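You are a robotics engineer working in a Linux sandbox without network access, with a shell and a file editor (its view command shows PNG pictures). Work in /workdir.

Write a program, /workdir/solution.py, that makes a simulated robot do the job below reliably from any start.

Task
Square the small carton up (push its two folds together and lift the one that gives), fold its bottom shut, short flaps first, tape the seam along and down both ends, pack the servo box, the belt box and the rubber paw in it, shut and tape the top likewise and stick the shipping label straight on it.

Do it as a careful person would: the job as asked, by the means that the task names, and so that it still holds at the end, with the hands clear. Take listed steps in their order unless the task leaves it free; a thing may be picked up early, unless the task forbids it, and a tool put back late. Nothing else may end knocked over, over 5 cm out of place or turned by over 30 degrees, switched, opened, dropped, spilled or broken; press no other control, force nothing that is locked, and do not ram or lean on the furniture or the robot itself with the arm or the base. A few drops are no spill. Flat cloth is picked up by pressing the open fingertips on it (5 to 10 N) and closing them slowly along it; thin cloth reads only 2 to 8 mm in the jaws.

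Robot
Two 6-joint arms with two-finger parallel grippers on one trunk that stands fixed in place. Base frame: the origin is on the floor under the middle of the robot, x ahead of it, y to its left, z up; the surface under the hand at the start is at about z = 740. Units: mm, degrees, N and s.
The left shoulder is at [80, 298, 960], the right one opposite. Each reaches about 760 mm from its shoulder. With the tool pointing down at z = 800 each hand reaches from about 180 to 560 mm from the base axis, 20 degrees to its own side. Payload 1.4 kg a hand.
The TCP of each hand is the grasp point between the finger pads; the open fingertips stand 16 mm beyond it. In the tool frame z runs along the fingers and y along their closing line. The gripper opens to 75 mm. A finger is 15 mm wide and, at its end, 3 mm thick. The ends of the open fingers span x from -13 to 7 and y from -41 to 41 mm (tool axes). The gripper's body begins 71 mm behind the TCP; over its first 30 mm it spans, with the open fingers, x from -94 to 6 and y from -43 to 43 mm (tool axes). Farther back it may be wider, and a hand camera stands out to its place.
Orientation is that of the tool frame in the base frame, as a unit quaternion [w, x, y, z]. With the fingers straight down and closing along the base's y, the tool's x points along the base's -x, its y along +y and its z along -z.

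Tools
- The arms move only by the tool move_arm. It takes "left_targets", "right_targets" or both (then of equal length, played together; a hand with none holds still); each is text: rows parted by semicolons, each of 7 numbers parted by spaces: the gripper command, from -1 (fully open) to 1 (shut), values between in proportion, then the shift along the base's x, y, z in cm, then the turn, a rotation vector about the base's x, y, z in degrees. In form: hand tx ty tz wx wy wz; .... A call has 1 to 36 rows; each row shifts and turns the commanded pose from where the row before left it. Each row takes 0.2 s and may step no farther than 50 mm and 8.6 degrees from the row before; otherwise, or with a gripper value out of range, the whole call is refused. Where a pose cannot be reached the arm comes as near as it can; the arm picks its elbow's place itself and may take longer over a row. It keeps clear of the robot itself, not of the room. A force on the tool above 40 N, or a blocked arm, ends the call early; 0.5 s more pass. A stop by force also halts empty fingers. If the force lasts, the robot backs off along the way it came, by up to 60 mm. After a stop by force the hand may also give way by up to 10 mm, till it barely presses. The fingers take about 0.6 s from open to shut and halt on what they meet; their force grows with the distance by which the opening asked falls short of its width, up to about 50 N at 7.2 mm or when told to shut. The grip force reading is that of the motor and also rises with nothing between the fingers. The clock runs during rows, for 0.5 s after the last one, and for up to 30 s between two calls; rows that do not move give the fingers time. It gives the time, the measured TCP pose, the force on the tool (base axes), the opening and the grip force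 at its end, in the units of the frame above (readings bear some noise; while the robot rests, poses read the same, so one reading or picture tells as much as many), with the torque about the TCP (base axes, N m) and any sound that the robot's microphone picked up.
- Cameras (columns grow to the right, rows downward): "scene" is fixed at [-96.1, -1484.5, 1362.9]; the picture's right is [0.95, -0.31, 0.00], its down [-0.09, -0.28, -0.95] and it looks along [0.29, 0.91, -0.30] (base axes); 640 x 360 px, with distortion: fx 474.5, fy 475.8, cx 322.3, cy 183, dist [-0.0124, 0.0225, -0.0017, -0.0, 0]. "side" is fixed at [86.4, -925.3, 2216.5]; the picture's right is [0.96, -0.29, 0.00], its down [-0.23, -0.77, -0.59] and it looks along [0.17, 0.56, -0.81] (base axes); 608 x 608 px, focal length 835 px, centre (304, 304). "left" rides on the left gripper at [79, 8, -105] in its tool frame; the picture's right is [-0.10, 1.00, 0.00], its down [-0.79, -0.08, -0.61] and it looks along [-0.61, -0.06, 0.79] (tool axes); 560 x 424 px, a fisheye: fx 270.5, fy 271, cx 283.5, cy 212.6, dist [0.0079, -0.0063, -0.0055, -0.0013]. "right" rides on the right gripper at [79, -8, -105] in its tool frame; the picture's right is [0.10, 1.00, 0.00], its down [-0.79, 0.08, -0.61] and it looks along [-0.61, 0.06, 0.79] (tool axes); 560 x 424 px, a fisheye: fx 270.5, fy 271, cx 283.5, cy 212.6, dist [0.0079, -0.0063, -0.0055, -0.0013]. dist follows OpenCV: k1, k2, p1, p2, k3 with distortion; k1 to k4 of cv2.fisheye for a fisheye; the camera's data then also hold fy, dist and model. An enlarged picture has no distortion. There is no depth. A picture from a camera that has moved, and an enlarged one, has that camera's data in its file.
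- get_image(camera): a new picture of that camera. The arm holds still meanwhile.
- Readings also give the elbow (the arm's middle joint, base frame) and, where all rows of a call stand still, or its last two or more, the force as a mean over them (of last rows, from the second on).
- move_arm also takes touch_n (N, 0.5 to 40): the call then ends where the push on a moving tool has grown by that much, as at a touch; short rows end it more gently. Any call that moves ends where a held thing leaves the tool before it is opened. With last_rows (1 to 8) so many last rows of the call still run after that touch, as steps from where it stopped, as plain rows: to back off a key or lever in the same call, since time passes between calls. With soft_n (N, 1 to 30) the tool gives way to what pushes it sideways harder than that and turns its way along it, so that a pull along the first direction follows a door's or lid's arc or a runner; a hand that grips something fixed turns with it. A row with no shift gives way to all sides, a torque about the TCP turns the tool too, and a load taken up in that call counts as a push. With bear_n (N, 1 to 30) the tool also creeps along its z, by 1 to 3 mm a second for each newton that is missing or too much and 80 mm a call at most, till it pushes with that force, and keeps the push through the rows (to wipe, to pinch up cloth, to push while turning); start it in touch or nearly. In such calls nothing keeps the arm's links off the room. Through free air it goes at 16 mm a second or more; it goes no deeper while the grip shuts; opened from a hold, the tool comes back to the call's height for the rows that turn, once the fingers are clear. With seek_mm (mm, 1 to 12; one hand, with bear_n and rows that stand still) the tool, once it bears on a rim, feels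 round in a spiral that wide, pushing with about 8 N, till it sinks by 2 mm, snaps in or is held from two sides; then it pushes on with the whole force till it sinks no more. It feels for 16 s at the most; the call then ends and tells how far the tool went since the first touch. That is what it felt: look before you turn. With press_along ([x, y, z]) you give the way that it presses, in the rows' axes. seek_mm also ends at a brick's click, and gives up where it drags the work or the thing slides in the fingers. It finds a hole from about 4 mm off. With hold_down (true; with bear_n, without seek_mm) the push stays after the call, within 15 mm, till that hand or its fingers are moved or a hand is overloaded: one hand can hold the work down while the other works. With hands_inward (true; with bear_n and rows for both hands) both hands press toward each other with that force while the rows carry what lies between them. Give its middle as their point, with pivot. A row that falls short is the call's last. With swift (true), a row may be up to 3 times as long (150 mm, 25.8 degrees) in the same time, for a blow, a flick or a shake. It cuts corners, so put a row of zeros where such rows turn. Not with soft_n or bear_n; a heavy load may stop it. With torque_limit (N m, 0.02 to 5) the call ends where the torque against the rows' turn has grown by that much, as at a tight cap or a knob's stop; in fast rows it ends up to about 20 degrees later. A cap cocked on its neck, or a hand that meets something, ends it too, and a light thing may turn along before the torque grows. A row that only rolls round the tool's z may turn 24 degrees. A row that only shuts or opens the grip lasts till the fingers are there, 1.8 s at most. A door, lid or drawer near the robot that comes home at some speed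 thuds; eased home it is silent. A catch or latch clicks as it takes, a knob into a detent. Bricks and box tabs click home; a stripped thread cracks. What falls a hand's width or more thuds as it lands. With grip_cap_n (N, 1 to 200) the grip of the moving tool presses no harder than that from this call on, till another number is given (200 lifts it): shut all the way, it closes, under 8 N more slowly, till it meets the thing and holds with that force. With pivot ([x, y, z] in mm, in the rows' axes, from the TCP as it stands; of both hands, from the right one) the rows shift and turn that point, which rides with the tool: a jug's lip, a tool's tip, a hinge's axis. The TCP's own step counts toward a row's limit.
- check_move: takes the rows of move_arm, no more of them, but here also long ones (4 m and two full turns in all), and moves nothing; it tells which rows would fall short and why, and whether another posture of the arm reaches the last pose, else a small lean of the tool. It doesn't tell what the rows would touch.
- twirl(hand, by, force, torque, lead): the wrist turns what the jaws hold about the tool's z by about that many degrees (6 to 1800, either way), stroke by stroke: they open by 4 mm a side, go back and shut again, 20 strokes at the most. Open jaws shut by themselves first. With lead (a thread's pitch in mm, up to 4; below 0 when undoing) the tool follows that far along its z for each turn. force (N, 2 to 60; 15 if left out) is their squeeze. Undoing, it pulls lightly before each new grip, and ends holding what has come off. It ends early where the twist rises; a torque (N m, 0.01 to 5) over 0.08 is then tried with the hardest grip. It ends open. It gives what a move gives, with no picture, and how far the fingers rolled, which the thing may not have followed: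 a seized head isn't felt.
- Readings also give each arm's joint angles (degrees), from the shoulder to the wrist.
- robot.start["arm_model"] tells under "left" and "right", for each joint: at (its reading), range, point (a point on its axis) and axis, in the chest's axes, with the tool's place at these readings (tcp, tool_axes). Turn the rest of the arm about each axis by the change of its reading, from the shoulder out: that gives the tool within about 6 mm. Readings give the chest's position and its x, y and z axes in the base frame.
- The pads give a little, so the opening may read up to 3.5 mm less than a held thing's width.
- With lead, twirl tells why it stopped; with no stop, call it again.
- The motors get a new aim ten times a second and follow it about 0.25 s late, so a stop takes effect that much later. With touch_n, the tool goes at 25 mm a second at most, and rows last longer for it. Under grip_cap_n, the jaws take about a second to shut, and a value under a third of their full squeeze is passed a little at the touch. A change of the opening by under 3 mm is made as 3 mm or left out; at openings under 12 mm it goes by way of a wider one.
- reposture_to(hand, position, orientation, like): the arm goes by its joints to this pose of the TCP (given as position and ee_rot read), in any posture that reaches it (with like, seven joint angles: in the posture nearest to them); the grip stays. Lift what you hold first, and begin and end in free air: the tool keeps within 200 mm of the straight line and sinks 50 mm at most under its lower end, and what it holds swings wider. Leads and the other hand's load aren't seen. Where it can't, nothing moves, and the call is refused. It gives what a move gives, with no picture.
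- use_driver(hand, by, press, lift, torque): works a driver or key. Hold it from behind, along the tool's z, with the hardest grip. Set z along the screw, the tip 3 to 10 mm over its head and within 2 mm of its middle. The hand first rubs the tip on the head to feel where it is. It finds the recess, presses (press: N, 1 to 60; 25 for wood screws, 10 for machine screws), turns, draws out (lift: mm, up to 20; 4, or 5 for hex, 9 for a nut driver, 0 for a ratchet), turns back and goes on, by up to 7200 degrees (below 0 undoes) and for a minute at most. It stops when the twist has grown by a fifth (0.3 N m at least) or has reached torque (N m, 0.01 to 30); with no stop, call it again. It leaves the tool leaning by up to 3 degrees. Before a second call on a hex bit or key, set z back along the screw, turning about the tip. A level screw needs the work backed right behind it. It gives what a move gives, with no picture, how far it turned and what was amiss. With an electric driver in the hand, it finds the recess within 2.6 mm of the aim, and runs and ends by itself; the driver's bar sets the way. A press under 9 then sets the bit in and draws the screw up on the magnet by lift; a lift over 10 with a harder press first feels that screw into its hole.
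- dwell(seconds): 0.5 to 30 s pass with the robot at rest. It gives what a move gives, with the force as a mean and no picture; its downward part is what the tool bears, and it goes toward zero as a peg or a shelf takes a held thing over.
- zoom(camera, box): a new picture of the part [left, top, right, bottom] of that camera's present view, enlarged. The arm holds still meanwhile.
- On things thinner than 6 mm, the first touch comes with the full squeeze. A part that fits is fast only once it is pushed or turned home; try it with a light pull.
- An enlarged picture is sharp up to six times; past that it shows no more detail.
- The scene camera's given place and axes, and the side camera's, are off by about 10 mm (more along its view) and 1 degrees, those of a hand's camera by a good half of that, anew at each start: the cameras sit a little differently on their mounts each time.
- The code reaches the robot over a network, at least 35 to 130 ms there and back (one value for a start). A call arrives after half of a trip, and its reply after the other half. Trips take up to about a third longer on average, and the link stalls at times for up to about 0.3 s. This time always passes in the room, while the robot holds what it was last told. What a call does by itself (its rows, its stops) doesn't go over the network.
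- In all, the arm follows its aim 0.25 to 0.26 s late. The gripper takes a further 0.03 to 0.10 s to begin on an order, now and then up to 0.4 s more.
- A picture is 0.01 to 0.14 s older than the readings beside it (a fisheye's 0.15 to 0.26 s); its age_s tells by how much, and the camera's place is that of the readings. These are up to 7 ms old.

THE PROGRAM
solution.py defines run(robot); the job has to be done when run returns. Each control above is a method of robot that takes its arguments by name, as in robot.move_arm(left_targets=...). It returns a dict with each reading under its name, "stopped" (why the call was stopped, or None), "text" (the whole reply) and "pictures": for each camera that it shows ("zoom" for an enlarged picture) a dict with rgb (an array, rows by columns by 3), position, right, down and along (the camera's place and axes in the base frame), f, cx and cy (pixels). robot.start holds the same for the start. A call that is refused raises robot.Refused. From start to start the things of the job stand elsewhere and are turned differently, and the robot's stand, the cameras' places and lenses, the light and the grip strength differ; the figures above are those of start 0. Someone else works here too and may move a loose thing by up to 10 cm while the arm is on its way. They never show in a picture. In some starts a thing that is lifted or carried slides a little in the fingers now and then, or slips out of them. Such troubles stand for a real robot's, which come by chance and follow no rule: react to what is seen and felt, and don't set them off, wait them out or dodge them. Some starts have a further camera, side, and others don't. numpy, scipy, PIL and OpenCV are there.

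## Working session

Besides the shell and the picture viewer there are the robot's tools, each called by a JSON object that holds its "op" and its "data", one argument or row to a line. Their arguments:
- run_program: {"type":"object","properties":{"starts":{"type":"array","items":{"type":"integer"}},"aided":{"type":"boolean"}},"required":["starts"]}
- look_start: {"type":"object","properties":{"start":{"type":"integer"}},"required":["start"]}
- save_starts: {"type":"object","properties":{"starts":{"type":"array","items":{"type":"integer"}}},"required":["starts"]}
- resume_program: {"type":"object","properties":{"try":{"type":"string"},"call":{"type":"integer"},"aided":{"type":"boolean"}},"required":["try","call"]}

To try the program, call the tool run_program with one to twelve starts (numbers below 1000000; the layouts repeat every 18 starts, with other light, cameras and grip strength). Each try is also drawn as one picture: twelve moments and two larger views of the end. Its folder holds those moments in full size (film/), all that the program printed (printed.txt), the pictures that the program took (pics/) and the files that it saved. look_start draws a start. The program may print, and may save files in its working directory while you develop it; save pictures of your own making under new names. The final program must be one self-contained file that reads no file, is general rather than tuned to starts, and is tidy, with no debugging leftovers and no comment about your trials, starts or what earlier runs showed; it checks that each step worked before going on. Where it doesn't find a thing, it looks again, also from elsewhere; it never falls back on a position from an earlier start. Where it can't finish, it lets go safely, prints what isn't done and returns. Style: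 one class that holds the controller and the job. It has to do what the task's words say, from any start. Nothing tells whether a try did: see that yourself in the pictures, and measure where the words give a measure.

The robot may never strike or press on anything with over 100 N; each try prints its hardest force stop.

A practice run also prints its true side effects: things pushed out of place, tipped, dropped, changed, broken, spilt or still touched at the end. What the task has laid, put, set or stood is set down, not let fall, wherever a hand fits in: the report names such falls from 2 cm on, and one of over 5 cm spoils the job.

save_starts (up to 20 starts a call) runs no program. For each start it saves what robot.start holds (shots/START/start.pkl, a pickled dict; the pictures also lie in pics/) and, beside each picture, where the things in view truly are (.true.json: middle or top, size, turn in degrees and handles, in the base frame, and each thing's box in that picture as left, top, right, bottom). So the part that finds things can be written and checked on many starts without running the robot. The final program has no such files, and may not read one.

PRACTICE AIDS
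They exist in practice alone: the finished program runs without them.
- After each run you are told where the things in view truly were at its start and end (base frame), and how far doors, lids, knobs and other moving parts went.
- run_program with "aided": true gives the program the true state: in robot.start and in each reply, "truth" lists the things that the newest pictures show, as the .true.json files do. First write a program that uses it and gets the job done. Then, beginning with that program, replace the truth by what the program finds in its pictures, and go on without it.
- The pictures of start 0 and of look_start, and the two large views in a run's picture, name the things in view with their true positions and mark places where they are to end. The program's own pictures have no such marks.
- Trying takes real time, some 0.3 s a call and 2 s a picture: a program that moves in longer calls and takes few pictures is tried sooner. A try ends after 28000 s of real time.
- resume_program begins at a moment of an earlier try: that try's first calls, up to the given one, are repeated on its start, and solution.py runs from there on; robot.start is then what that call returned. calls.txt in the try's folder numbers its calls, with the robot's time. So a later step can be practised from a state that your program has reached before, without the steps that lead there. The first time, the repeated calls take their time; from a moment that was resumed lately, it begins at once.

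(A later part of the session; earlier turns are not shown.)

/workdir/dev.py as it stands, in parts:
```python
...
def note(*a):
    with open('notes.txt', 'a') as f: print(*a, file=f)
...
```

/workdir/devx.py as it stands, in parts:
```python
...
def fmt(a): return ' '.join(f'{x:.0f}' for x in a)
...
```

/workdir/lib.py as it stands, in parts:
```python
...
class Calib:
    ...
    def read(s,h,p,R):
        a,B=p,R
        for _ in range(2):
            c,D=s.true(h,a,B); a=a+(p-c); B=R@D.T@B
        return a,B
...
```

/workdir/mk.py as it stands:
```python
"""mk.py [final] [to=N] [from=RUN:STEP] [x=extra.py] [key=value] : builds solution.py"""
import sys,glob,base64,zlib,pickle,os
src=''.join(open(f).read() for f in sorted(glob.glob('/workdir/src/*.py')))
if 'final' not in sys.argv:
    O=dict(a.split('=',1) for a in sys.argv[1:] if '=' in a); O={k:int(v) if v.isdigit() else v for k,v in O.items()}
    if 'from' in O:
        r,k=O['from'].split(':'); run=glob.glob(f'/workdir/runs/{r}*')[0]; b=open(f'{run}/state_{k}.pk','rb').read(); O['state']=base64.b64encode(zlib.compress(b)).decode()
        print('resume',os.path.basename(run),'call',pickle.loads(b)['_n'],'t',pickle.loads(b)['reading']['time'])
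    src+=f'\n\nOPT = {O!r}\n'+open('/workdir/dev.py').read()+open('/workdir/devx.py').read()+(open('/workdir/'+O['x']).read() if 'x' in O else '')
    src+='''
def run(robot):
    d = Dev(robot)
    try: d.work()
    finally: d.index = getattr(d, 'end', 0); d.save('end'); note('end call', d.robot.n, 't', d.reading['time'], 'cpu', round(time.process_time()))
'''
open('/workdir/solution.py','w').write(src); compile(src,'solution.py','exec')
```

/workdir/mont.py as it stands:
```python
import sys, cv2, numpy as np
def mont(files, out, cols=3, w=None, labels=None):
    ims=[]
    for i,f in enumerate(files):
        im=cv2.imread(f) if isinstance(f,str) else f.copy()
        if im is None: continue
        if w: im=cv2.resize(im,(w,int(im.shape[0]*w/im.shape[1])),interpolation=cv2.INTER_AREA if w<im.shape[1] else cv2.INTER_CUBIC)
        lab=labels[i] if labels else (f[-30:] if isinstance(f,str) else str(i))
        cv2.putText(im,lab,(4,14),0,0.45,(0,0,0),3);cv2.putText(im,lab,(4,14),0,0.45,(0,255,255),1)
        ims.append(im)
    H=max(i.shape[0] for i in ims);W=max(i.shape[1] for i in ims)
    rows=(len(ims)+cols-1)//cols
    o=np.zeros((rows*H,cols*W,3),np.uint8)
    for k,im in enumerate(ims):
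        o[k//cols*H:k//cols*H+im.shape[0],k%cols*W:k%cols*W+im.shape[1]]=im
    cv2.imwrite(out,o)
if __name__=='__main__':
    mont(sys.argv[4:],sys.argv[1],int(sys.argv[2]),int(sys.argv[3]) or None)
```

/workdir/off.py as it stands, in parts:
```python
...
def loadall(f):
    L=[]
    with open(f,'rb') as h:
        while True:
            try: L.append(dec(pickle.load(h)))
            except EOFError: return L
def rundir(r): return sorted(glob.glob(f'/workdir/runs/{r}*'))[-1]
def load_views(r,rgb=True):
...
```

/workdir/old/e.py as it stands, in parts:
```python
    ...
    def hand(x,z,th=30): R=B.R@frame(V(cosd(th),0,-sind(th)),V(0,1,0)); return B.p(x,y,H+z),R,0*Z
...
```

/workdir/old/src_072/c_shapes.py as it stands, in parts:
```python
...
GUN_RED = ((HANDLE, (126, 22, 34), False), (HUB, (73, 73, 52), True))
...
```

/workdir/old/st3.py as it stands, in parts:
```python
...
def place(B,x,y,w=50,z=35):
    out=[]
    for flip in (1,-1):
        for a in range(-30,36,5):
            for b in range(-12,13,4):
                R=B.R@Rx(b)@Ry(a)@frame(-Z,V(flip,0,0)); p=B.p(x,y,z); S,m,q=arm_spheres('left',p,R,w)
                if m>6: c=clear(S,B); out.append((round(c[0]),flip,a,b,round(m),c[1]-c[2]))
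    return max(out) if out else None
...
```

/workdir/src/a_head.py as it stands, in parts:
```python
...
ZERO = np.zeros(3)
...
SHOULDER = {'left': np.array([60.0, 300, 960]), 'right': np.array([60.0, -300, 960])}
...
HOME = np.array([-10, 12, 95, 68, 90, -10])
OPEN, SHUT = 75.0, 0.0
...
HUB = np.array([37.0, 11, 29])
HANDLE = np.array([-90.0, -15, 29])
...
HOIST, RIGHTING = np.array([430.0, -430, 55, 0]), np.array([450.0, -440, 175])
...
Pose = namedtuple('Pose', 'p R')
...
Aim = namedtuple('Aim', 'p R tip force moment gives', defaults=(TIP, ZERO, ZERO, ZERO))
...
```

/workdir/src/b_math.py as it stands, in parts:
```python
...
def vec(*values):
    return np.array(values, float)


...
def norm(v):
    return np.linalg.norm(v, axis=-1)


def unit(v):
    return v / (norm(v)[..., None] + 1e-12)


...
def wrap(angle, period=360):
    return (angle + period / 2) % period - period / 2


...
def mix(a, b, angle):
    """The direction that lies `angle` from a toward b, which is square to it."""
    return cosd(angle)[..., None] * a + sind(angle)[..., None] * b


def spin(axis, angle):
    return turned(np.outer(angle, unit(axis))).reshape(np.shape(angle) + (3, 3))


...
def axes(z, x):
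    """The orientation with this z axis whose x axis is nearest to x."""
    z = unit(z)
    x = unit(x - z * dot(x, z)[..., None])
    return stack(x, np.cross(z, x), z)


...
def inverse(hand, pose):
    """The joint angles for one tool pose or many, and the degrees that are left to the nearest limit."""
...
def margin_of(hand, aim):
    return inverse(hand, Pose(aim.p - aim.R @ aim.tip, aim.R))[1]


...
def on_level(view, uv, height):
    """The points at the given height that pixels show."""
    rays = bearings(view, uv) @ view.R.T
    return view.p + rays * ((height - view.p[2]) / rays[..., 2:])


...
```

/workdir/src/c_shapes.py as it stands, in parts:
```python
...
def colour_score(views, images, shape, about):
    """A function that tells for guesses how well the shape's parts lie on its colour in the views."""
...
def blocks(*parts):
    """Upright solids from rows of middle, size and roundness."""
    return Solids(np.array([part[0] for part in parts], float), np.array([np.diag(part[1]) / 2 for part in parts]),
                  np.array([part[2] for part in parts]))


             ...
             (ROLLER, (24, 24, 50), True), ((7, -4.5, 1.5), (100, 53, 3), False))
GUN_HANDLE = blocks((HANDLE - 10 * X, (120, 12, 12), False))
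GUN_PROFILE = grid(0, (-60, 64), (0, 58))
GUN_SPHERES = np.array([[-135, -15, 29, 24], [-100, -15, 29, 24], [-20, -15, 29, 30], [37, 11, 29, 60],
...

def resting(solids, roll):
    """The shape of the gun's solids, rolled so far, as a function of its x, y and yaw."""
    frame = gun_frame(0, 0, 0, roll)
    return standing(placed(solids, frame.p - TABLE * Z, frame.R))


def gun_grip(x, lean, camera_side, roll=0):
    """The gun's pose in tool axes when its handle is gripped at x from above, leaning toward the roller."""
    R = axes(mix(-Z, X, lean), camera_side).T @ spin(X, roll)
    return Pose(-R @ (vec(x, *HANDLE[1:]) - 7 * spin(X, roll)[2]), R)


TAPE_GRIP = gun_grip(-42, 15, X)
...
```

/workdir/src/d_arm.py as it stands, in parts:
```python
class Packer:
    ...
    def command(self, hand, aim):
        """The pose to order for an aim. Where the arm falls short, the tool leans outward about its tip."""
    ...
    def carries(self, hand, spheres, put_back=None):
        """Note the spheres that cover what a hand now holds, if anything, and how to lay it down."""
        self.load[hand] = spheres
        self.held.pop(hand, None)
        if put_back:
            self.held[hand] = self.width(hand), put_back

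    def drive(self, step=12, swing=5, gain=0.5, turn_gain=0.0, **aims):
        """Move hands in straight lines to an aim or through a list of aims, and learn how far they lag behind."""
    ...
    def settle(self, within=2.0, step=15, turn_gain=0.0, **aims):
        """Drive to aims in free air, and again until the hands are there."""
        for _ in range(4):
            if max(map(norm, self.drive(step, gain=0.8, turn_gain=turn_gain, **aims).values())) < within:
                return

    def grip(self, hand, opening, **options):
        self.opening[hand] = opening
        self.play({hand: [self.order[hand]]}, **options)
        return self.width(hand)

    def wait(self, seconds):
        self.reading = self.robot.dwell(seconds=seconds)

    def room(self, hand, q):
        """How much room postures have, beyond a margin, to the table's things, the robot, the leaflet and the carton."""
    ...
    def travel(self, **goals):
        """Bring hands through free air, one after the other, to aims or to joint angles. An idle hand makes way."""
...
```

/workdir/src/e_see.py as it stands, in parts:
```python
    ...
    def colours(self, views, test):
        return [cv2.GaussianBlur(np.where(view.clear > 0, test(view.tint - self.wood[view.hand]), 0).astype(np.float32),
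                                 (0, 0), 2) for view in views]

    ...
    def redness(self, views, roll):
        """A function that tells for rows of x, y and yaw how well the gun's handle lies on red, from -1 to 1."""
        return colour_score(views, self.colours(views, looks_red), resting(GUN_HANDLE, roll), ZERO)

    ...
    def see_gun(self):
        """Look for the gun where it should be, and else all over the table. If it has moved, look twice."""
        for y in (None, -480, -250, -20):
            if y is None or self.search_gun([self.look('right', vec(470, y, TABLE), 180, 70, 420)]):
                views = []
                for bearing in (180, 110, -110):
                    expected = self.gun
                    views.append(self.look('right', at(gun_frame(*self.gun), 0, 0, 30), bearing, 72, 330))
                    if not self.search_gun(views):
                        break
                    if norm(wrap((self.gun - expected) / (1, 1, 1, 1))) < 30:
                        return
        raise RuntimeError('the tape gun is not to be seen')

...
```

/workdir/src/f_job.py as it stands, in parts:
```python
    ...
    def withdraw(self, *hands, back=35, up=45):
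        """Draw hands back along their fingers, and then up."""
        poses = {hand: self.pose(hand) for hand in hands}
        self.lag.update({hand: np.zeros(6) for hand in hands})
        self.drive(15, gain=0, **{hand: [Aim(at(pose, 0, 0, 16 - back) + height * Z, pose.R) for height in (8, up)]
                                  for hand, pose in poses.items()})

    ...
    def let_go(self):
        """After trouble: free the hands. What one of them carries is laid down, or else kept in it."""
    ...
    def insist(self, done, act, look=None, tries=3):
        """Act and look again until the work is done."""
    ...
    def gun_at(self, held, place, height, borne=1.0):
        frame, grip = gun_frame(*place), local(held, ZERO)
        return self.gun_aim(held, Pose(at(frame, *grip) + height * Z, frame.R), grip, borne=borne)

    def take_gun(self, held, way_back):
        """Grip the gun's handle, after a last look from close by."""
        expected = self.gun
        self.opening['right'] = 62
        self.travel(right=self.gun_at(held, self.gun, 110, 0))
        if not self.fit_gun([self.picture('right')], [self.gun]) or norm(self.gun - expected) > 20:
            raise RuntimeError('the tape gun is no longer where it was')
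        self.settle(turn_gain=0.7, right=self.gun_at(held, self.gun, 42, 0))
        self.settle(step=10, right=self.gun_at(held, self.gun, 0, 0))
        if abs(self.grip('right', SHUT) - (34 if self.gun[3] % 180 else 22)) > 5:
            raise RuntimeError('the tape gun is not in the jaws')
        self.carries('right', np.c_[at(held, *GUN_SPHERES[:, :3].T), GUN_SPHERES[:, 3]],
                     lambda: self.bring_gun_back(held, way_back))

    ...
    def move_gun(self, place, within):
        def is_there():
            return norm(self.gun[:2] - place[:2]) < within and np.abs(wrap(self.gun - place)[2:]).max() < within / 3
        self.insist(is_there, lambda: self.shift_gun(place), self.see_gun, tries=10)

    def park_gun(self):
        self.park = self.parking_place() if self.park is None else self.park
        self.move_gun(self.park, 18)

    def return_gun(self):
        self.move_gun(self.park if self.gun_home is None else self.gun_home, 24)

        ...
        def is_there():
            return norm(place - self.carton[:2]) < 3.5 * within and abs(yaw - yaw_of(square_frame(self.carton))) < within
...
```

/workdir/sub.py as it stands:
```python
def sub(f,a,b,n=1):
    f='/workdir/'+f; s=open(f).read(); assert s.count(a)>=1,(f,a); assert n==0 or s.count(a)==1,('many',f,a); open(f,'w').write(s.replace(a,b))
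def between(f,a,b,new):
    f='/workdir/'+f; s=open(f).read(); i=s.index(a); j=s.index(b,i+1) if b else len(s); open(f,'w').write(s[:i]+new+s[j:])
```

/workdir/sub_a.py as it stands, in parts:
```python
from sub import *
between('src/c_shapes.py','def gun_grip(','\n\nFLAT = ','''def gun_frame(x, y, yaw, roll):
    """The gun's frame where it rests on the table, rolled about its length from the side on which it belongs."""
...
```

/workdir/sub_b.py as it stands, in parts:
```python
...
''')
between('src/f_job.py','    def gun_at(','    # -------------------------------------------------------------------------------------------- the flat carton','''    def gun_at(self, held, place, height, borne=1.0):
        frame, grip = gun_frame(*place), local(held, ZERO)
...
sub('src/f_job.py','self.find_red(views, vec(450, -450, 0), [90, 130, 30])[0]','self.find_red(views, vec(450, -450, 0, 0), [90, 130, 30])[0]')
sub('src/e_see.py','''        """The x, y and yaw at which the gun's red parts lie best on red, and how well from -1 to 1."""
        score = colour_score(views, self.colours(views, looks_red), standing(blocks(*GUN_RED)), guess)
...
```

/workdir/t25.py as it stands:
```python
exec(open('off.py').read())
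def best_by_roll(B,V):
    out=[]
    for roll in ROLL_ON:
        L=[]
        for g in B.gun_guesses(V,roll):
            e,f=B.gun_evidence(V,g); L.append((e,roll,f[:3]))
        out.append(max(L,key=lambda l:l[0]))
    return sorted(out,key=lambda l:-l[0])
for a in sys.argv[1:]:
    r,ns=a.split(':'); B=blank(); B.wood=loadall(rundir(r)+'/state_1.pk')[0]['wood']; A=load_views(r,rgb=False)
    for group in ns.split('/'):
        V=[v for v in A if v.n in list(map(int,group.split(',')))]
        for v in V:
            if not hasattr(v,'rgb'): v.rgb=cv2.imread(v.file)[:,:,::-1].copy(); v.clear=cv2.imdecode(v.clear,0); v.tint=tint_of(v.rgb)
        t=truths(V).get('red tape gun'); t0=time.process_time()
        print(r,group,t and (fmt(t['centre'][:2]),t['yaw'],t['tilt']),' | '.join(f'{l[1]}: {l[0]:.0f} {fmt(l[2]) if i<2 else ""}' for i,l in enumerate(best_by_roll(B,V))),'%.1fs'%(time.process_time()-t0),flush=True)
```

```bash
cd /workdir && ls runs | tail -20 && cat t24.py && grep -n "LANDED\|gun" runs/073_start25/notes.txt | cut -c1-160 | head -50; grep -n "find_red" -A18 old/src_072/e_see.py | head -60
```

```text
070_start35
071_start25
071_start33
071_start43
072_start18
072_start20
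072_start22
072_start23
072_start25
072_start28
072_start29
072_start31
072_start32
072_start33
072_start34
072_start35
073_start23
073_start25
073_start32
073_start33
"""gun overlay: RUN:N:x,y,yaw,roll ..."""
exec(open('off.py').read())
ims=[]
for a in sys.argv[1:]:
    r,n,g=a.split(':'); g=vec(*map(float,g.split(','))); V=[v for v in load_views(r,rgb=False) if v.n==int(n)]; v=V[0]
    v.rgb=cv2.imread(v.file)[:,:,::-1].copy(); S=resting(GUN,g[3])(g[:3])
    ims.append(cv2.resize(crop(v,draw(v,S,k=3),S,k=3,m=50),(500,500)))
while len(ims)%3: ims.append(0*ims[0])
cv2.imwrite('v/a.png',np.vstack([np.hstack(ims[i:i+3]) for i in range(0,len(ims),3)])); print('ok')
2:bench [430. -70.] gun [ 544.  -399.2  -19.5    0. ] carton 496 -95 -81
3:42   gun True 530 -395 -20 0 ([529.0, -406.0, 769.0], -22.0, 0)
5:== 1 lay the tape gun ready call 46 t 131.3 cpu 22
6:48   gun True 526 -394 -21 0 ([529.0, -406.0, 769.0], -22.0, 0)
8:59   gun True 424 -557 34 0 ([417.0, -565.0, 769.0], 33.0, 0)
29:296   gun True 427 -558 34 0 ([417.0, -565.0, 769.0], 33.0, 0)
31:LANDED [539.0, -364.0, 769.0] 70.0 0 [740.0, 798.0]
33:321   gun True 543 -353 72 0 ([539.0, -364.0, 769.0], 70.0, 0)
34:324   gun True 544 -356 72 0 ([539.0, -364.0, 769.0], 70.0, 0)
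36:338   gun True 420 -560 35 0 ([412.0, -568.0, 769.0], 33.0, 0)
39:346   gun True 423 -561 35 0 ([412.0, -568.0, 769.0], 33.0, 0)
41:367   TROUBLE the right camera finds no place to look from ['see_gun', 'look', 'face']
18:    def find_red(self, views, guess, spread):
19-        """The x, y and yaw at which the gun's red parts lie best on red, and how well from -1 to 1."""
20-        score = colour_score(views, self.colours(views, looks_red), standing(blocks(*GUN_RED)), guess)
21-        found = self.climb(score, guess, spread, 12, first=3000)
22-        return found, score(found[None])[0]
23-
24-    def fine_fit(self, views, shape, guess, spread):
25-        """Where, near a guess, a shape's edges lie on the views' edges, and how well from 0 to 1."""
26-        found, spread = guess, np.array(spread, float)
27-        for blur, share in ((4, 1), (2, 0.4), (1, 0.15)):
28-            score = edge_score(views, blurred_edges(views, blur), shape, found)[0]
29-            found = self.climb(lambda tries: np.log(score(tries) + 1e-6)
30-                               - 0.003 * np.square((tries - guess) / (spread + 1e-6)).sum(-1), found, share * spread, 8)
31-        return found, score(found[None])[0]
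32-
33-    def table_tints(self, views):
34-        """Learn the table's tint in each camera, and return the table top as all views agree on it."""
35-        cells = stack(MAP_X[:, None], MAP_Y, TABLE)
36-        layers = []
--
201:        rough, red = self.find_red(views, self.gun, spread)
202-        found, score = self.fine_fit(views, standing(GUN), rough, [8, 8, 4])
203-        if red > 0 and score > 0.15:
204-            self.gun = found
205-        return red > 0 and score > 0.15
206-
207-    def see_gun(self):
208-        """Look for the gun where it should be, and else all over the right side of the table."""
209-        for lost in (False, True):
210-            if lost:
211-                views = [self.look('right', vec(430, y, TABLE), 180, 70, 400) for y in (-560, -340, -120)]
212:                self.gun = self.find_red(views, vec(450, -400, 0), [110, 170, 120])[0]
213-            views = []
214-            for bearing in (180, 100, -110):
215-                views.append(self.look('right', at(on_table(*self.gun), 0, 0, 30), bearing, 72, 330))
216-                if self.fit_gun(views, [60, 60, 25]):
217-                    return
218-        raise RuntimeError('the tape gun is not to be seen')
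219-
220-    def gun_in_hand(self, held):
221-        """Where the gun really sits in the jaws, from the hand's own camera."""
222-        view, tool, hub = self.picture('right', show_load=True), self.pose('right'), at(held, *HUB + 26 * Z)
223-
224-        def slipped(guess):
225-            R = spin(Y, guess[..., 2])
226-            return Pose(hub + stack(guess[..., 0], 0, guess[..., 1]) + R @ (held.p - hub), R @ held.R)
227-
228-        def shape(guess):
229-            pose = slipped(guess)
230-            return placed(GUN, tool.p + pose.p @ tool.R.T, tool.R @ pose.R)
```

```bash
cd /workdir && grep -n "GUN_RED" old/src_072/*.py | head -3; timeout 300 python3 t24.py 073_start25:296:427,-558,34,0 073_start25:311:543,-353,72,0 073_start25:317:543,-353,72,0 073_start25:321:543,-353,72,0 073_start25:42:530,-395,-20,0 073_start25:48:526,-394,-21,0
```

```text
old/src_072/c_shapes.py:158:GUN_RED = ((HANDLE, (126, 22, 34), False), (HUB, (73, 73, 52), True))
old/src_072/c_shapes.py:159:GUN = blocks(*GUN_RED, (HUB, (106, 106, 48), True), (ROLLER, (24, 24, 50), True))
old/src_072/e_see.py:20:        score = colour_score(views, self.colours(views, looks_red), standing(blocks(*GUN_RED)), guess)Traceback (most recent call last):
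  File "/workdir/t24.py", line 5, in <module>
    r,n,g=a.split(':'); g=vec(*map(float,g.split(','))); V=[v for v in load_views(r,rgb=False) if v.n==int(n)]; v=V[0]
                                                                                                                  ~^^^
IndexError: list index out of range
```

```bash
cd /workdir && cat > t26.py <<'E'
exec(open('off.py').read())
for a in sys.argv[1:]:
    print(a,[(v.n,v.tag[:6],v.hand[0]) for v in load_views(a,rgb=False) if v.n>38])
E
python3 t26.py 073_start25 073_start23 073_start32 073_start33 | cut -c1-1500; grep -h "LANDED" runs/07*/notes.txt
```

```text
073_start25 [(39, 'survey', 'r'), (42, 'survey', 'r'), (45, 'survey', 'l'), (46, 'survey', 'r'), (48, 'lay th', 'r'), (59, 'lay th', 'r'), (70, 'lay th', 'l'), (71, 'lay th', 'r'), (88, 'square', 'l'), (95, 'square', 'l'), (96, 'square', 'r'), (111, 'stand ', 'l'), (112, 'stand ', 'r'), (125, 'stand ', 'l'), (126, 'stand ', 'r'), (141, 'turn t', 'l'), (142, 'turn t', 'r'), (177, 'fold t', 'l'), (178, 'fold t', 'r'), (195, 'fold t', 'l'), (196, 'fold t', 'r'), (213, 'fold t', 'l'), (214, 'fold t', 'r'), (236, 'fold t', 'l'), (237, 'fold t', 'r'), (252, 'fold t', 'l'), (253, 'fold t', 'r'), (271, 'fold t', 'l'), (272, 'fold t', 'r'), (292, 'fold t', 'l'), (293, 'fold t', 'r'), (296, 'fold t', 'r'), (307, 'gun', 'r'), (309, 'gun', 'r'), (311, 'gun', 'r'), (313, 'gun', 'r'), (315, 'gun', 'r'), (317, 'gun', 'r'), (319, 'gun', 'r'), (324, 'gun', 'r'), (338, 'gun', 'r'), (341, 'gun', 'l'), (342, 'gun', 'r'), (346, 'gun', 'r'), (361, 'gun', 'r'), (363, 'gun', 'r'), (365, 'gun', 'r'), (367, 'gun', 'r')]
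073_start23 [(39, 'survey', 'r'), (42, 'survey', 'r'), (45, 'survey', 'l'), (46, 'survey', 'r'), (48, 'lay th', 'r'), (62, 'lay th', 'r'), (75, 'lay th', 'l'), (76, 'lay th', 'r'), (89, 'lay th', 'l'), (90, 'lay th', 'r'), (103, 'lay th', 'l'), (104, 'lay th', 'r'), (121, 'square', 'l'), (126, 'square', 'l'), (127, 'square', 'r'), (144, 'square', 'l'), (149, 'square', 'l'), (150, 'square', 'r'), (167, 'square', 'l'), (172, 'square', 'l'), (173, 'square', 'r'), (188, 'square', 'l'), (193, 'square', 'l'), (194, 'square', 'r'), (211, 'square', 'l'), (216, 'square', 'l'), (217, 'square', 'r'), (232, 'square', 'l'), (237, 'square', 'l'), (238, 'square', 'r')]
073_start32 [(39, 'survey', 'r'), (42, 'survey', 'r'), (45, 'survey', 'l'), (46, 'survey', 'r'), (48, 'lay th', 'r'), (59, 'lay th', 'r'), (71, 'lay th', 'l'), (72, 'lay th', 'r'), (90, 'square', 'l'), (97, 'square', 'l'), (98, 'square', 'r'), (113, 'stand ', 'l'), (114, 'stand ', 'r'), (127, 'stand ', 'l'), (128, 'stand ', 'r'), (141, 'turn t', 'l'), (142, 'turn t', 'r'), (168, 'fold t', 'l'), (169, 'fold t', 'r'), (188, 'fold t', 'l'), (189, 'fold t', 'r'), (213, 'fold t', 'l'), (214, 'fold t', 'r'), (229, 'fold t', 'l'), (230, 'fold t', 'r'), (248, 'fold t', 'l'), (249, 'fold t', 'r'), (267, 'fold t', 'l'), (268, 'fold t', 'r'), (271, 'fold t', 'r'), (282, 'gun', 'r'), (284, 'gun', 'r'), (286, 'gun', 'r'), (288, 'gun', 'r'), (290, 'gun', 'r'), (292, 'gun', 'r'), (294, 'gun', 'r'), (298, 'gun', 'r'), (302, 'gun', 'r'), (304, 'gun', 'r'), (306, 'gun', 'r'), (308, 'gun', 'r'), (310, 'gun', 'r'), (314, 'gun', 'r'), (316, 'gun', 'r'), (318, 'gun', 'r'), (320, 'gun', 'r'), (322, 'gun', 'r'), (326, 'gun', 'r'), (328, 'gun', 'r'), (330, 'gun', 'r'), (332, 'gun', 'r'), (334, 'gun', 'r'), (338, 'gun', 'r'), (340, 'gun', 'r'), (342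, 'gun', 'r'), (344, 'gun', 'r'), (346, 'gun', 'r'), (350, 'gun', 'r'), (352, 'gun', 'r'), (354, 'gun', 'r'), (356, 'gun', 'r'), (358, 'gun', 'r'), (362, 'gun', 'r'), (364, 'gun', 'r'), (366, 'gun', 'r'), (368, 'gun', 'r'), (370, 'gun', 'r'), (374, 'gun', 'r'), (376, 'gun', 'r'), (378, 'gun', 'r'), (380, 'gun', 'r'), (382, 'gun', 'r'), (386, 'gun', 'r'), (3
073_start33 [(39, 'survey', 'r'), (42, 'survey', 'r'), (45, 'survey', 'l'), (46, 'survey', 'r'), (48, 'lay th', 'r'), (59, 'lay th', 'r'), (73, 'lay th', 'l'), (74, 'lay th', 'r'), (91, 'square', 'l'), (98, 'square', 'l'), (99, 'square', 'r'), (114, 'stand ', 'l'), (115, 'stand ', 'r'), (128, 'stand ', 'l'), (129, 'stand ', 'r'), (141, 'turn t', 'l'), (142, 'turn t', 'r'), (172, 'fold t', 'l'), (173, 'fold t', 'r'), (192, 'fold t', 'l'), (193, 'fold t', 'r'), (216, 'fold t', 'l'), (217, 'fold t', 'r'), (232, 'fold t', 'l'), (233, 'fold t', 'r'), (252, 'fold t', 'l'), (253, 'fold t', 'r'), (271, 'fold t', 'l'), (272, 'fold t', 'r'), (275, 'fold t', 'r'), (287, 'gun', 'r'), (289, 'gun', 'r'), (291, 'gun', 'r'), (293, 'gun', 'r'), (295, 'gun', 'r'), (297, 'gun', 'r'), (299, 'gun', 'r'), (310, 'gun', 'r'), (313, 'gun', 'r'), (325, 'gun', 'r'), (328, 'gun', 'l'), (329, 'gun', 'r'), (332, 'gun', 'r'), (349, 'gun', 'r'), (351, 'gun', 'r'), (353, 'gun', 'r'), (355, 'gun', 'r'), (357, 'gun', 'r'), (359, 'gun', 'r'), (361, 'gun', 'r'), (365, 'gun', 'r'), (369, 'gun', 'r'), (371, 'gun', 'r'), (373, 'gun', 'r'), (375, 'gun', 'r'), (377, 'gun', 'r'), (381, 'gun', 'r'), (383, 'gun', 'r'), (385, 'gun', 'r'), (387, 'gun', 'r'), (389, 'gun', 'r'), (393, 'gun', 'r'), (395, 'gun', 'r'), (397, 'gun', 'r'), (399, 'gun', 'r'), (401, 'gun', 'r'), (405, 'gun', 'r'), (407, 'gun', 'r'), (409, 'gun', 'r'), (411, 'gun', 'r'), (413, 'gun', 'r'),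 (427, 'gun', 'r'), (429, 'gun', 'r'), (431, 'gun', 'r'), (4
LANDED [539.0, -364.0, 769.0] 70.0 0 [740.0, 798.0]
LANDED [503.0, -550.0, 767.0] 124.0 176 [727.0, 808.0]
LANDED [592.0, -495.0, 769.0] 119.0 0 [740.0, 798.0]
LANDED [456.0, -503.0, 767.0] -132.0 176 [727.0, 808.0]
```

```bash
cd /workdir && timeout 300 python3 t24.py 073_start25:296:427,-558,34,0 073_start25:307:543,-353,72,0 073_start25:311:543,-353,72,0 073_start25:315:543,-353,72,0 073_start25:317:543,-353,72,0 073_start25:319:543,-353,72,0
```

```text
ok
```

View /workdir/v/a.png

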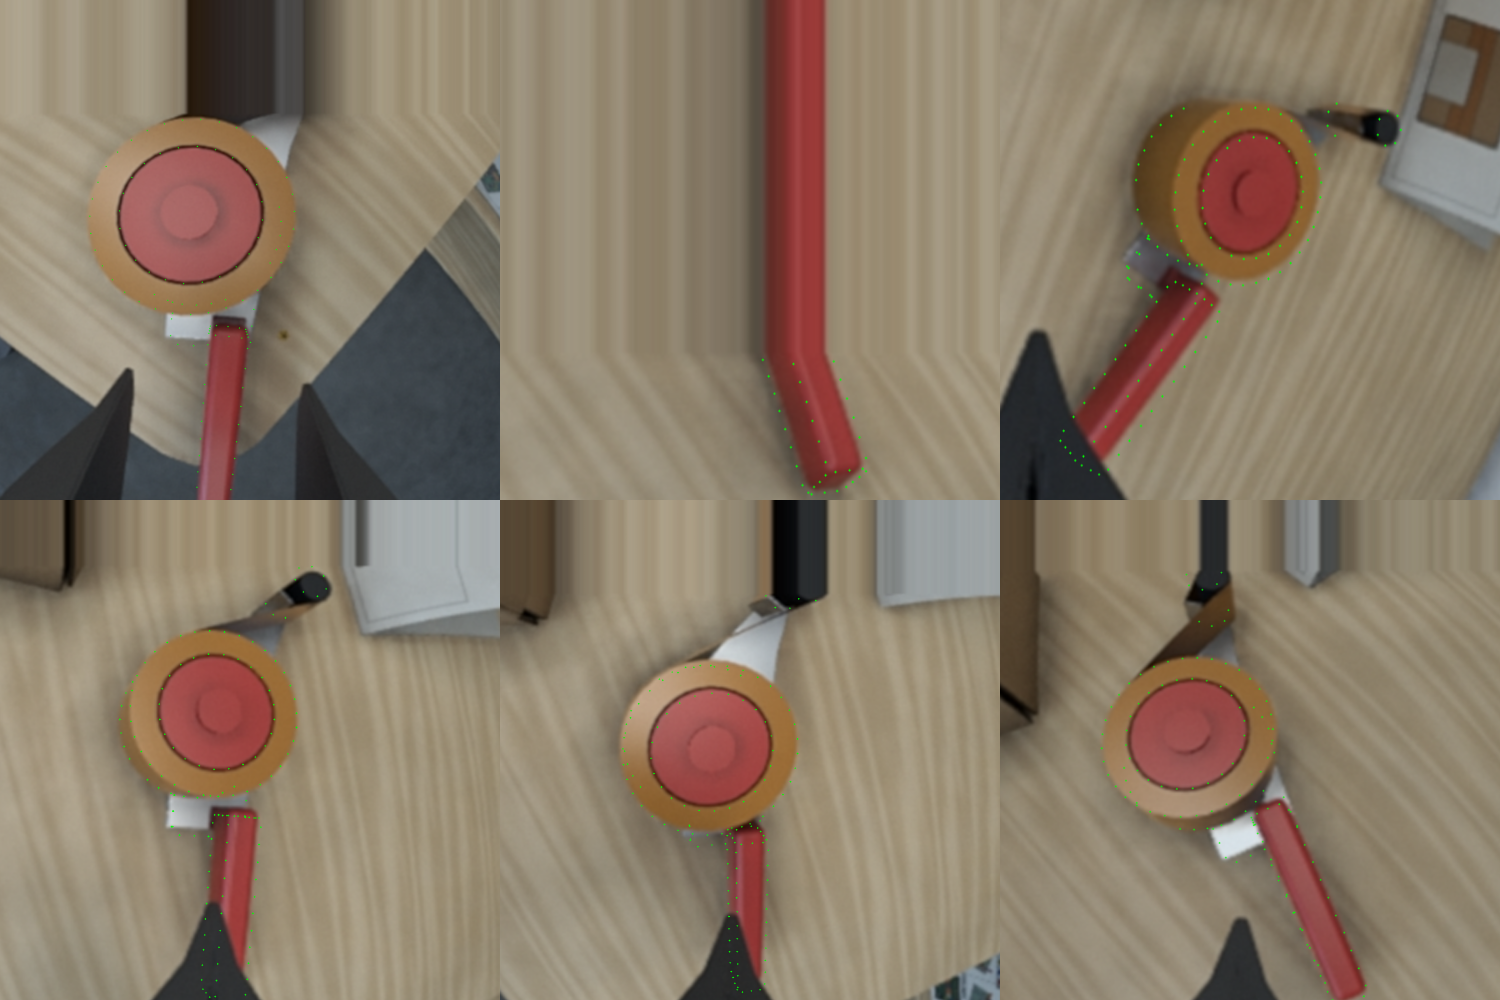

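```bash
cd /workdir && cat > e.py <<'E'
from sub import *
sub('src/c_shapes.py','''GUN_HANDLE = blocks((HANDLE - 10 * X, (120, 12, 12), False))
''','''GUN_RED = ((HANDLE - 10 * X, (120, 12, 12), False), (HUB + 24 * Z, (60, 60, 4), True))    # the hub shows on one side only
''')
sub('src/c_shapes.py','''def resting(solids, roll):''','''def gun_gap(one, other):
    """By how many millimetres and degrees two places of the gun differ."""
    return norm(np.r_[one[:2] - other[:2], 2 * wrap(one[2:] - other[2:])])


def resting(solids, roll):''')
sub('src/e_see.py','''how well the gun's handle lies on red, from -1 to 1."""
        return colour_score(views, self.colours(views, looks_red), resting(GUN_HANDLE, roll), ZERO)''','''how well the gun's red parts lie on red, from -1 to 1."""
        red_parts = blocks(*GUN_RED[:1] if roll else GUN_RED)
        return colour_score(views, self.colours(views, looks_red), resting(red_parts, roll), ZERO)''')
sub('src/e_see.py','''bearing, 72, 330))''','''bearing, 72, 370))''')
sub('src/e_see.py','''norm(wrap((self.gun - expected) / (1, 1, 1, 1))) < 30''','''gun_gap(self.gun, expected) < 30''')
sub('src/f_job.py','''norm(self.gun - expected) > 20''','''gun_gap(self.gun, expected) > 24''')
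sub('src/f_job.py','''        def is_there():
            return norm(self.gun[:2] - place[:2]) < within and np.abs(wrap(self.gun - place)[2:]).max() < within / 3
        self.insist(is_there, lambda''','''        self.insist(lambda: gun_gap(self.gun, place) < within, lambda''')
sub('src/f_job.py','self.move_gun(self.park, 18)','self.move_gun(self.park, 20)')
sub('src/f_job.py','self.gun_home, 24)','self.gun_home, 28)')
sub('src/c_shapes.py','''    R = axes(mix(-Z, X, lean), camera_side).T @ spin(X, roll)
    return Pose(-R @ (vec(x, *HANDLE[1:])''','''    R = axes(mix(-Z, X, lean), camera_side).T @ spin(X, roll)
    return Pose(-R @ (vec(x - 14 * bool(roll), *HANDLE[1:])''')
E
python3 e.py && cat sub.py && cat > t27.py <<'E'
exec(open('off.py').read())
v=[v for v in load_views('073_start25') if v.n==311][0]
print(on_level(v,np.zeros((0,2)),700).shape)
E
python3 t27.py 2>&1 | tail -3; timeout 500 python3 t25.py 073_start25:296/307/311/315/317/319/42/48/59/324/338 073_start32:282/284/286/288/290/292/294 | cut -c1-170
```

```text
def sub(f,a,b,n=1):
    f='/workdir/'+f; s=open(f).read(); assert s.count(a)>=1,(f,a); assert n==0 or s.count(a)==1,('many',f,a); open(f,'w').write(s.replace(a,b))
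def between(f,a,b,new):
    f='/workdir/'+f; s=open(f).read(); i=s.index(a); j=s.index(b,i+1) if b else len(s); open(f,'w').write(s[:i]+new+s[j:])
(0, 3)
073_start25 296 ('417 -565', 33.0, 0) 0: 44 427 -558 34 | -180: 10 276 -660 -146 | 90: 8  | -90: 0  1.6s
073_start25 307 ('539 -364', 70.0, 0) -180: 10 566 -358 73 | 0: 10 538 -350 73 | 90: 8  | -90: 7  1.2s
073_start25 311 ('539 -364', 70.0, 0) 0: 44 538 -350 70 | -180: 10 485 -508 -108 | 90: 10  | -90: 6  1.6s
073_start25 315 ('539 -364', 70.0, 0) 0: 45 541 -353 70 | -180: 9 502 -515 -102 | 90: 5  | -90: 3  1.5s
073_start25 317 ('539 -364', 70.0, 0) 0: 41 542 -349 71 | -180: 6 517 -532 -95 | -90: 5  | 90: 5  1.5s
073_start25 319 ('539 -364', 70.0, 0) 0: 50 544 -355 72 | -180: 15 485 -536 -108 | 90: 10  | -90: 9  1.7s
073_start25 42 ('529 -406', -22.0, 0) 0: 54 530 -395 -20 | 90: 15 536 -412 -24 | -180: 10  | -90: 0  1.6s
073_start25 48 ('529 -406', -22.0, 0) 0: 30 526 -394 -21 | -180: 8 362 -331 159 | 90: 5  | -90: 0  1.3s
073_start25 59 ('417 -565', 33.0, 0) 0: 46 424 -557 34 | -180: 13 279 -655 -146 | 90: 11  | -90: 10  1.3s
073_start25 324 ('539 -364', 70.0, 0) 0: 34 544 -356 72 | -180: 8 490 -524 -108 | 90: 6  | -90: 0  1.3s
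073_start25 338 ('412 -568', 33.0, 0) 0: 47 420 -560 35 | -180: 14 275 -660 -145 | 90: 11  | -90: 10  1.4s
073_start32 282 ('503 -550', 124.0, 176) -180: 18 476 -542 119 | 90: 11 463 -562 124 | -90: 8  | 0: 0  1.6s
073_start32 284 ('503 -550', 124.0, 176) -180: 17 479 -546 121 | -90: 8 426 -513 121 | 90: 8  | 0: 0  2.0s
073_start32 286 ('503 -550', 124.0, 176) 0: -0 395 -462 -129 | -90: -0 346 -336 127 | 90: -0  | -180: -0  1.2s
073_start32 288 None 0: 0 377 -480 -91 | -90: 0 355 -369 90 | 90: -0  | -180: -0  0.6s
073_start32 290 ('503 -550', 124.0, 176) -180: 19 482 -549 123 | 90: 13 465 -555 129 | 0: 0  | -90: 0  1.8s
073_start32 292 ('503 -550', 124.0, 176) -180: 20 486 -545 127 | 90: 8 580 -721 -57 | 0: 0  | -90: 0  1.6s
073_start32 294 ('503 -550', 124.0, 176) -180: 20 483 -550 123 | 90: 5 581 -715 -57 | 0: 3  | -90: 0  1.6s
```

```bash
cd /workdir && grep -n "drag\|LANDED\|TROUBLE\|gun " runs/073_start33/notes.txt | tail -22 | cut -c1-170; grep -n "drag_gun\|FAILED" runs/073_start33/moves.txt | cut -c1-200; cat t16.py
```

```text
55:401   gun True 452 -523 -128 -180 ([456.0, -503.0, 767.0], -132.0, 176)
56:401   TROUBLE the tape gun is no longer where it was ['shift_gun', 'take_gun']
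57:411   gun False 456 -503 -132 -180 ([456.0, -503.0, 767.0], -132.0, 176)
58:413   gun True 445 -517 -132 -180 ([456.0, -503.0, 767.0], -132.0, 176)
59:422   TROUBLE a move ended early: stopped in row 1 (right hand): the force on the tool passed its limit at 40 N (the readings are from after the stop); the commande ['
60:433   gun False 477 -512 -140 -180 ([477.0, -512.0, 767.0], -140.0, 176)
61:435   gun True 470 -532 -135 -180 ([477.0, -512.0, 767.0], -140.0, 176)
62:435   TROUBLE the tape gun is no longer where it was ['shift_gun', 'take_gun']
63:445   gun False 477 -512 -140 -180 ([477.0, -512.0, 767.0], -140.0, 176)
64:447   gun True 470 -531 -135 -180 ([477.0, -512.0, 767.0], -140.0, 176)
65:447   TROUBLE the tape gun is no longer where it was ['shift_gun', 'take_gun']
66:457   gun False 477 -512 -140 -180 ([477.0, -512.0, 767.0], -140.0, 176)
67:459   gun True 470 -532 -135 -180 ([477.0, -512.0, 767.0], -140.0, 176)
68:459   TROUBLE the tape gun is no longer where it was ['shift_gun', 'take_gun']
69:469   gun False 477 -512 -140 -180 ([477.0, -512.0, 767.0], -140.0, 176)
70:471   gun True 470 -532 -134 -180 ([477.0, -512.0, 767.0], -140.0, 176)
71:471   TROUBLE the tape gun is no longer where it was ['shift_gun', 'take_gun']
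72:481   gun False 477 -512 -140 -180 ([477.0, -512.0, 767.0], -140.0, 176)
73:483   gun True 469 -532 -135 -180 ([477.0, -512.0, 767.0], -140.0, 176)
74:483   TROUBLE the tape gun is no longer where it was ['shift_gun', 'take_gun']
75:493   gun False 477 -512 -140 -180 ([477.0, -512.0, 767.0], -140.0, 176)
76:493   TROUBLE 10 tries did not do it ['drops', 'park_gun', 'move_gun']
145:303 drag_gun | r at 567 -466 818 miss -3 1 -5 lag -2 1 -4 0 0 0 F -1 -2 0 w 29.9 
146:304 drag_gun | r at 565 -465 812 miss -1 0 1 lag -3 1 -3 0 0 0 F -0 -0 1 w 29.9 
147:305 FAILED a move ended early: stopped in row 36 (right hand): the arm was blocked (hand on something outside); the commanded pose is now the measured one
exec(open('off.py').read())
d=rundir(sys.argv[1])
for c in loadall(d+'/calls.pk'):
    if int(sys.argv[2])<=c['n']<=int(sys.argv[3]) and c['name'] in('move_arm','dwell'):
        r=c['reply']; print(c['n'],*[f"{h[0]} {r[h+'_position']} F {r[h+'_wrist_force']} w {r[h+'_width']} ff {r[h+'_finger_force']}" for h in HANDS if h+'_targets' in c['args']],r.get('heard') or '',r['stopped'] or '')
```

```bash
cd /workdir && python3 t16.py 073_start33 303 308 | cut -c1-260; sed -n 28,42p runs/073_start33/notes.txt | cut -c1-150; python3 - <<'E'
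exec(open('/workdir/off.py').read())
for c in loadall(rundir('073_start33')+'/calls.pk'):
    if c['n']==305:
        r=np.array([list(map(float,x.split())) for x in c['args']['right_targets'].split(';')]); print(np.cumsum(r[:,1:],0)[::4].round(1)); print(c['reply']['text'][:900])
E
```

```text
303 r [561.3, -467.7, 833.9] F [-1.1, -1.6, 0.4] w 29.9 ff 0.1  
304 r [559.0, -466.5, 827.9] F [-0.1, -0.5, 1.2] w 29.9 ff 0.0  
305 r [487.5, -445.2, 811.2] F [0.9, -0.3, 0.8] w 29.9 ff 0.1  stopped in row 36 (right hand): the arm was blocked (hand on something outside); the commanded pose is now the measured one
306 l [361.1, 360.4, 956.5] F [-0.8, 0.4, -0.4] w 16.1 ff 0.2  
307 r [485.1, -443.3, 810.3] F [0.1, -0.3, 0.8] w 46.0 ff 0.0  
308 r [456.6, -434.1, 896.4] F [1.6, 0.9, -0.7] w 46.0 ff 0.1  
275   gun True 342 -599 25 0 ([343.0, -598.0, 769.0], 25.0, 0)
dropped at 486 -471 922 of 22 max 616 -184 1148
LANDED [592.0, -495.0, 769.0] 119.0 0 [740.0, 798.0]
301 landed wall 87 b 99 99 49 50 t 0 0 1 2 [388.0, -141.0, 864.0] -31.0 90
301   gun True 592 -491 120 0 ([592.0, -495.0, 769.0], 119.0, 0)
301 drag
305   TROUBLE a move ended early: stopped in row 36 (right hand): the arm was blocked (hand on something outside); the commanded pose is now the measu
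310   gun True 529 -476 121 0 ([529.0, -479.0, 769.0], 121.0, 0)
313   gun True 530 -477 122 0 ([529.0, -479.0, 769.0], 121.0, 0)
320 lay 340 -600 25 0
325   gun True 353 -600 28 0 ([353.0, -600.0, 769.0], 27.0, 0)
329   carton 0.31 guess 426 -77 -30 87 98 102 50 49 fit 425 -77 -30 86 97 101 49 50 true 430 -77 -31 87 99 99 49 50 z 864 3.2s
== drop 1 0.49013580396795475 329
332   gun True 353 -601 27 0 ([353.0, -600.0, 769.0], 27.0, 0)
dropped at 416 -156 1129 of 44 max 492 40 1247
[[ -0.4   0.1  -0.5   0.3   0.9  -0. ]
 [ -1.9   0.6  -2.7   1.5   4.4  -0. ]
 [ -3.4   1.2  -4.8   2.7   7.8  -0. ]
 [ -4.9   1.7  -7.    3.9  11.3  -0. ]
 [ -7.1   2.3  -8.    5.3  15.7  -0.1]
 [ -9.6   3.1  -8.5   6.7  20.4  -0.1]
 [-12.    3.8  -8.6   7.4  22.7  -0.2]
 [-14.2   4.4  -8.2   7.4  22.5  -0.2]
 [-16.5   5.1  -7.9   7.4  22.4  -0.2]]
time: 690.0
left_position: [361.0, 360.4, 956.5]
left_ee_rot: [0.038, -0.002, 0.999, 0.004]
left_wrist_force: [0.8, -0.6, 0.3]
left_moment: [-0.02, 0.01, -0.03]
left_width: 0.0
left_finger_force: 45.6
left_joint angles: [-10.2, 13.3, 0.0, 94.5, 68.0, 89.6, -9.9]
left_elbow: [139.1, 313.9, 1216.8]
right_position: [487.5, -445.2, 811.2]
right_ee_rot: [0.282, 0.167, 0.944, -0.036]
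right_wrist_force: [0.9, -0.3, 0.8]
right_moment: [0.0, -0.05, 0.01]
right_width: 29.9
right_finger_force: 0.1
right_joint angles: [-19.3, 30.8, 0.0, 109.6, 6.7, 88.9, 1.1]
right_elbow: [206.1, -351.1, 1186.9]
right joints allow a turn about the tool's z of: [120.0, -120.0]
chest position: [0.0, 0.1, 960.0]
chest axes: [[1.0, 0.0, 0.0], [0.0, 1.0, 0.0], [0.0, 0.0, 1.0]]
stops so far: 1
stopped in row 36 (right hand): the arm was blocked (hand on something outside); the commanded pose is now the measured one
```

```bash
cd /workdir && cat > e.py <<'E'
from sub import *
between('src/f_job.py','        shift, outward = (HOIST[:3] - start)','    def shift_gun','''        homeward, outward = unit((HOIST[:3] - start) * (X + Y)), unit((start - SHOULDER['right']) * (X + Y))
        R = axes(mix(-Z, outward, 30), -outward)
        self.opening['right'] = 30
        self.travel(right=Aim(start + 80 * Z, R))
        self.settle(3, right=Aim(start + 20 * Z, R))
        self.drive(7, gain=0, right=[Aim(start + gone * homeward, R, force=7 * np.sign(gone) * homeward - 10 * Z)
                                     for gone in (0, 10, 50, 90)])
        self.withdraw('right', back=0, up=80)
        self.gun = self.gun + np.r_[60 * homeward[:2], 0, 0]

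''')
E
python3 e.py && cat > x5.py <<'E'
class Dev(Dev):
    def drag_gun(s): note(s.robot.n, 'drag'); super().drag_gun()
    def lay_gun(s, held, place): note(s.robot.n, 'lay', fmt(place)); super().lay_gun(held, place)
    def drop(s, rng, roll):
        s.travel(left=HOME)
        s.take_gun(TAPE_GRIP, HOIST)
        s.drive(15, gain=0, right=[s.gun_at(TAPE_GRIP, *stage) for stage in ((s.gun, 5), (s.gun, 20), (HOIST, 20), (HOIST, 120))])
        for _ in range(3000):
            place = vec(rng.uniform(400, 520), rng.uniform(-500, -380), rng.uniform(-180, 180), roll + rng.uniform(-25, 25))
            a = s.gun_at(TAPE_GRIP, place, 100)
            if margin_of('right', a) > 8 and s.room('right', inverse('right', s.command('right', a))[0]).min() > -5:
                try: s.travel(right=a); break
                except RuntimeError: pass
        else: place = HOIST
        s.drive(gain=0, right=s.gun_at(TAPE_GRIP, place, 25))
        note('== drop', fmt(place), s.robot.n)
        s.carries('right', ()); s.grip('right', OPEN); s.busy['right'] = False; s.wait(1); s.let_go()
    def steps(s):
        L = super().steps()
        def drops():
            rng = np.random.default_rng(int(abs(s.robot.start['right_position'][1] * 100)))
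            for roll in (90, -90, 135, 0, -125):
                try: s.drop(rng, roll)
                except RuntimeError: s.let_go()
                s.see_gun(); s.park_gun()
        return L[:2] + [('drops', drops)]
E
python3 mk.py x=x5.py shots=0 && cat dev.py | head -80
```

```text
# ======================= development wrapper (never part of the final program) =======================
import base64, pickle, time, traceback, zlib
np.set_printoptions(precision=1, suppress=True, linewidth=200)
def enc(o):
    if isinstance(o, tuple) and hasattr(o, '_fields'): return {'__nt': type(o).__name__, 'v': [enc(x) for x in o]}
    if isinstance(o, SimpleNamespace): return {'__ns': enc(vars(o))}
    if isinstance(o, dict): return {k: enc(v) for k, v in o.items()}
    if isinstance(o, (list, tuple)): return type(o)(enc(x) for x in o)
    return o
def dec(o):
    if isinstance(o, dict):
        if '__nt' in o: return globals()[o['__nt']](*[dec(x) for x in o['v']])
        if '__ns' in o: return SimpleNamespace(**dec(o['__ns']))
        return {k: dec(v) for k, v in o.items()}
    if isinstance(o, (list, tuple)): return type(o)(dec(x) for x in o)
    return o
def dump(name, o):
    with open(name, 'ab') as f: pickle.dump(enc(o), f)
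class Proxy:
    def __init__(s, robot): s.r = robot; s.start = robot.start; s.Refused = robot.Refused; s.n = 0; s.truth = {}; s.fresh = []; s.up(robot.start); s.tag = ''
    def up(s, r):
        if r.get('truth') is not None:
            s.fresh = r['truth']
            for t in r['truth']: s.truth[t['name'].replace('small carton ', '')] = t
    def __getattr__(s, name):
        def call(**k):
            r = getattr(s.r, name)(**k); s.n += 1; s.up(r); s.last = r
            dump('calls.pk', dict(n=s.n, name=name, tag=s.tag, args=k, reply={a: b for a, b in r.items() if a not in ('pictures', 'truth')}))
            return r
        return call
def note(*a):
    with open('notes.txt', 'a') as f: print(*a, file=f)
class Base(Packer):
    def __init__(s, robot):
        robot = Proxy(robot)
        if 'right_position' not in robot.start: robot.start = robot.r.dwell(seconds=0.5); extra = 1
        else: extra = 0
        super().__init__(robot); s.index = 0
        if OPT.get('state'):
            st = dec(pickle.loads(zlib.decompress(base64.b64decode(OPT['state'])))); robot.n = st.pop('_n') + extra; robot.truth = st.pop('_truth'); s.__dict__.update(st); s.held = {}; vars(s).pop('put_back', 0)
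    def save(s, name):
        st = {k: v for k, v in vars(s).items() if k not in ('robot', 'views', 'points', 'held')}; st['reading'] = {k: v for k, v in s.reading.items() if k not in ('pictures', 'truth')}
        st['_n'] = s.robot.n; st['_truth'] = s.robot.truth; dump(f'state_{name}.pk', st)
    def picture(s, hand, **k):
        v = super().picture(hand, **k)
        dump('views.pk', dict(n=s.robot.n, tag=s.robot.tag, view={k: x for k, x in vars(v).items() if k not in ('rgb', 'tint', 'edges')} | {'clear': cv2.imencode('.png', v.clear)[1]}, truth=s.robot.fresh, carton=s.carton)); v.n = s.robot.n
        return v
    def shot(s, name, target=None, w=100, cam='scene'):
        """a debugging picture from a fixed camera"""
        if OPT.get('dry'): return
        if 'fixed' not in vars(s): s.fixed = {}
        if cam not in s.fixed: s.fixed[cam] = {k: v for k, v in s.robot.get_image(camera=cam)['pictures'][cam].items() if k != 'rgb'}
        c = s.fixed[cam]; d = (vec(420, -70, 850) if target is None else target) - c['position']; W, H = (640, 360) if cam == 'scene' else (608, 608)
        u = vec(d @ c['right'], d @ c['down']) / (d @ c['along']) * c['f'] + (c['cx'], c['cy']); w = min(W / 2, w * c['f'] / (d @ c['along']) * 3.3); b = np.r_[u - (w, w * H / W), u + (w, w * H / W)]
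        b[[0, 2]] += max(0, -b[0]) - max(0, b[2] - W); b[[1, 3]] += max(0, -b[1]) - max(0, b[3] - H)
        cv2.imwrite(f'{s.robot.n:03d}_{name}.jpg', s.robot.zoom(camera=cam, box=[int(x) for x in np.clip(b, 0, [W, H, W, H])])['pictures']['zoom']['rgb'][:, :, ::-1]); note(s.robot.n, name, s.true_line())
    def true_line(s):
        T = s.robot.truth; g = lambda k: round(T[k]['now']) if k in T else '?'; c = T.get('small carton', {})
        return f"wall {g('left wall')} " + ' '.join(e[0] + ' ' + ' '.join(str(g(f'{w} {e} flap')) for w in ('left', 'right', 'front', 'back')) for e in ('bottom', 'top')) + f" {c.get('centre')} {c.get('yaw')} {c.get('tilt')}"
    def steps(s):
        def wrapped(i, name, step):
            def go():
                s.robot.tag = name; s.index = i; s.save(str(i)); note(f'== {i} {name} call {s.robot.n} t {s.reading["time"]} cpu {time.process_time():.0f}')
                try: return step()
                except BaseException: note(traceback.format_exc()); raise
            return go
        L = [(n, wrapped(i, n, f)) for i, (n, f) in enumerate(super().steps())]
        s.end = min(len(L), OPT.get('to', 99) + 1)
        return L[s.index:s.end]
```

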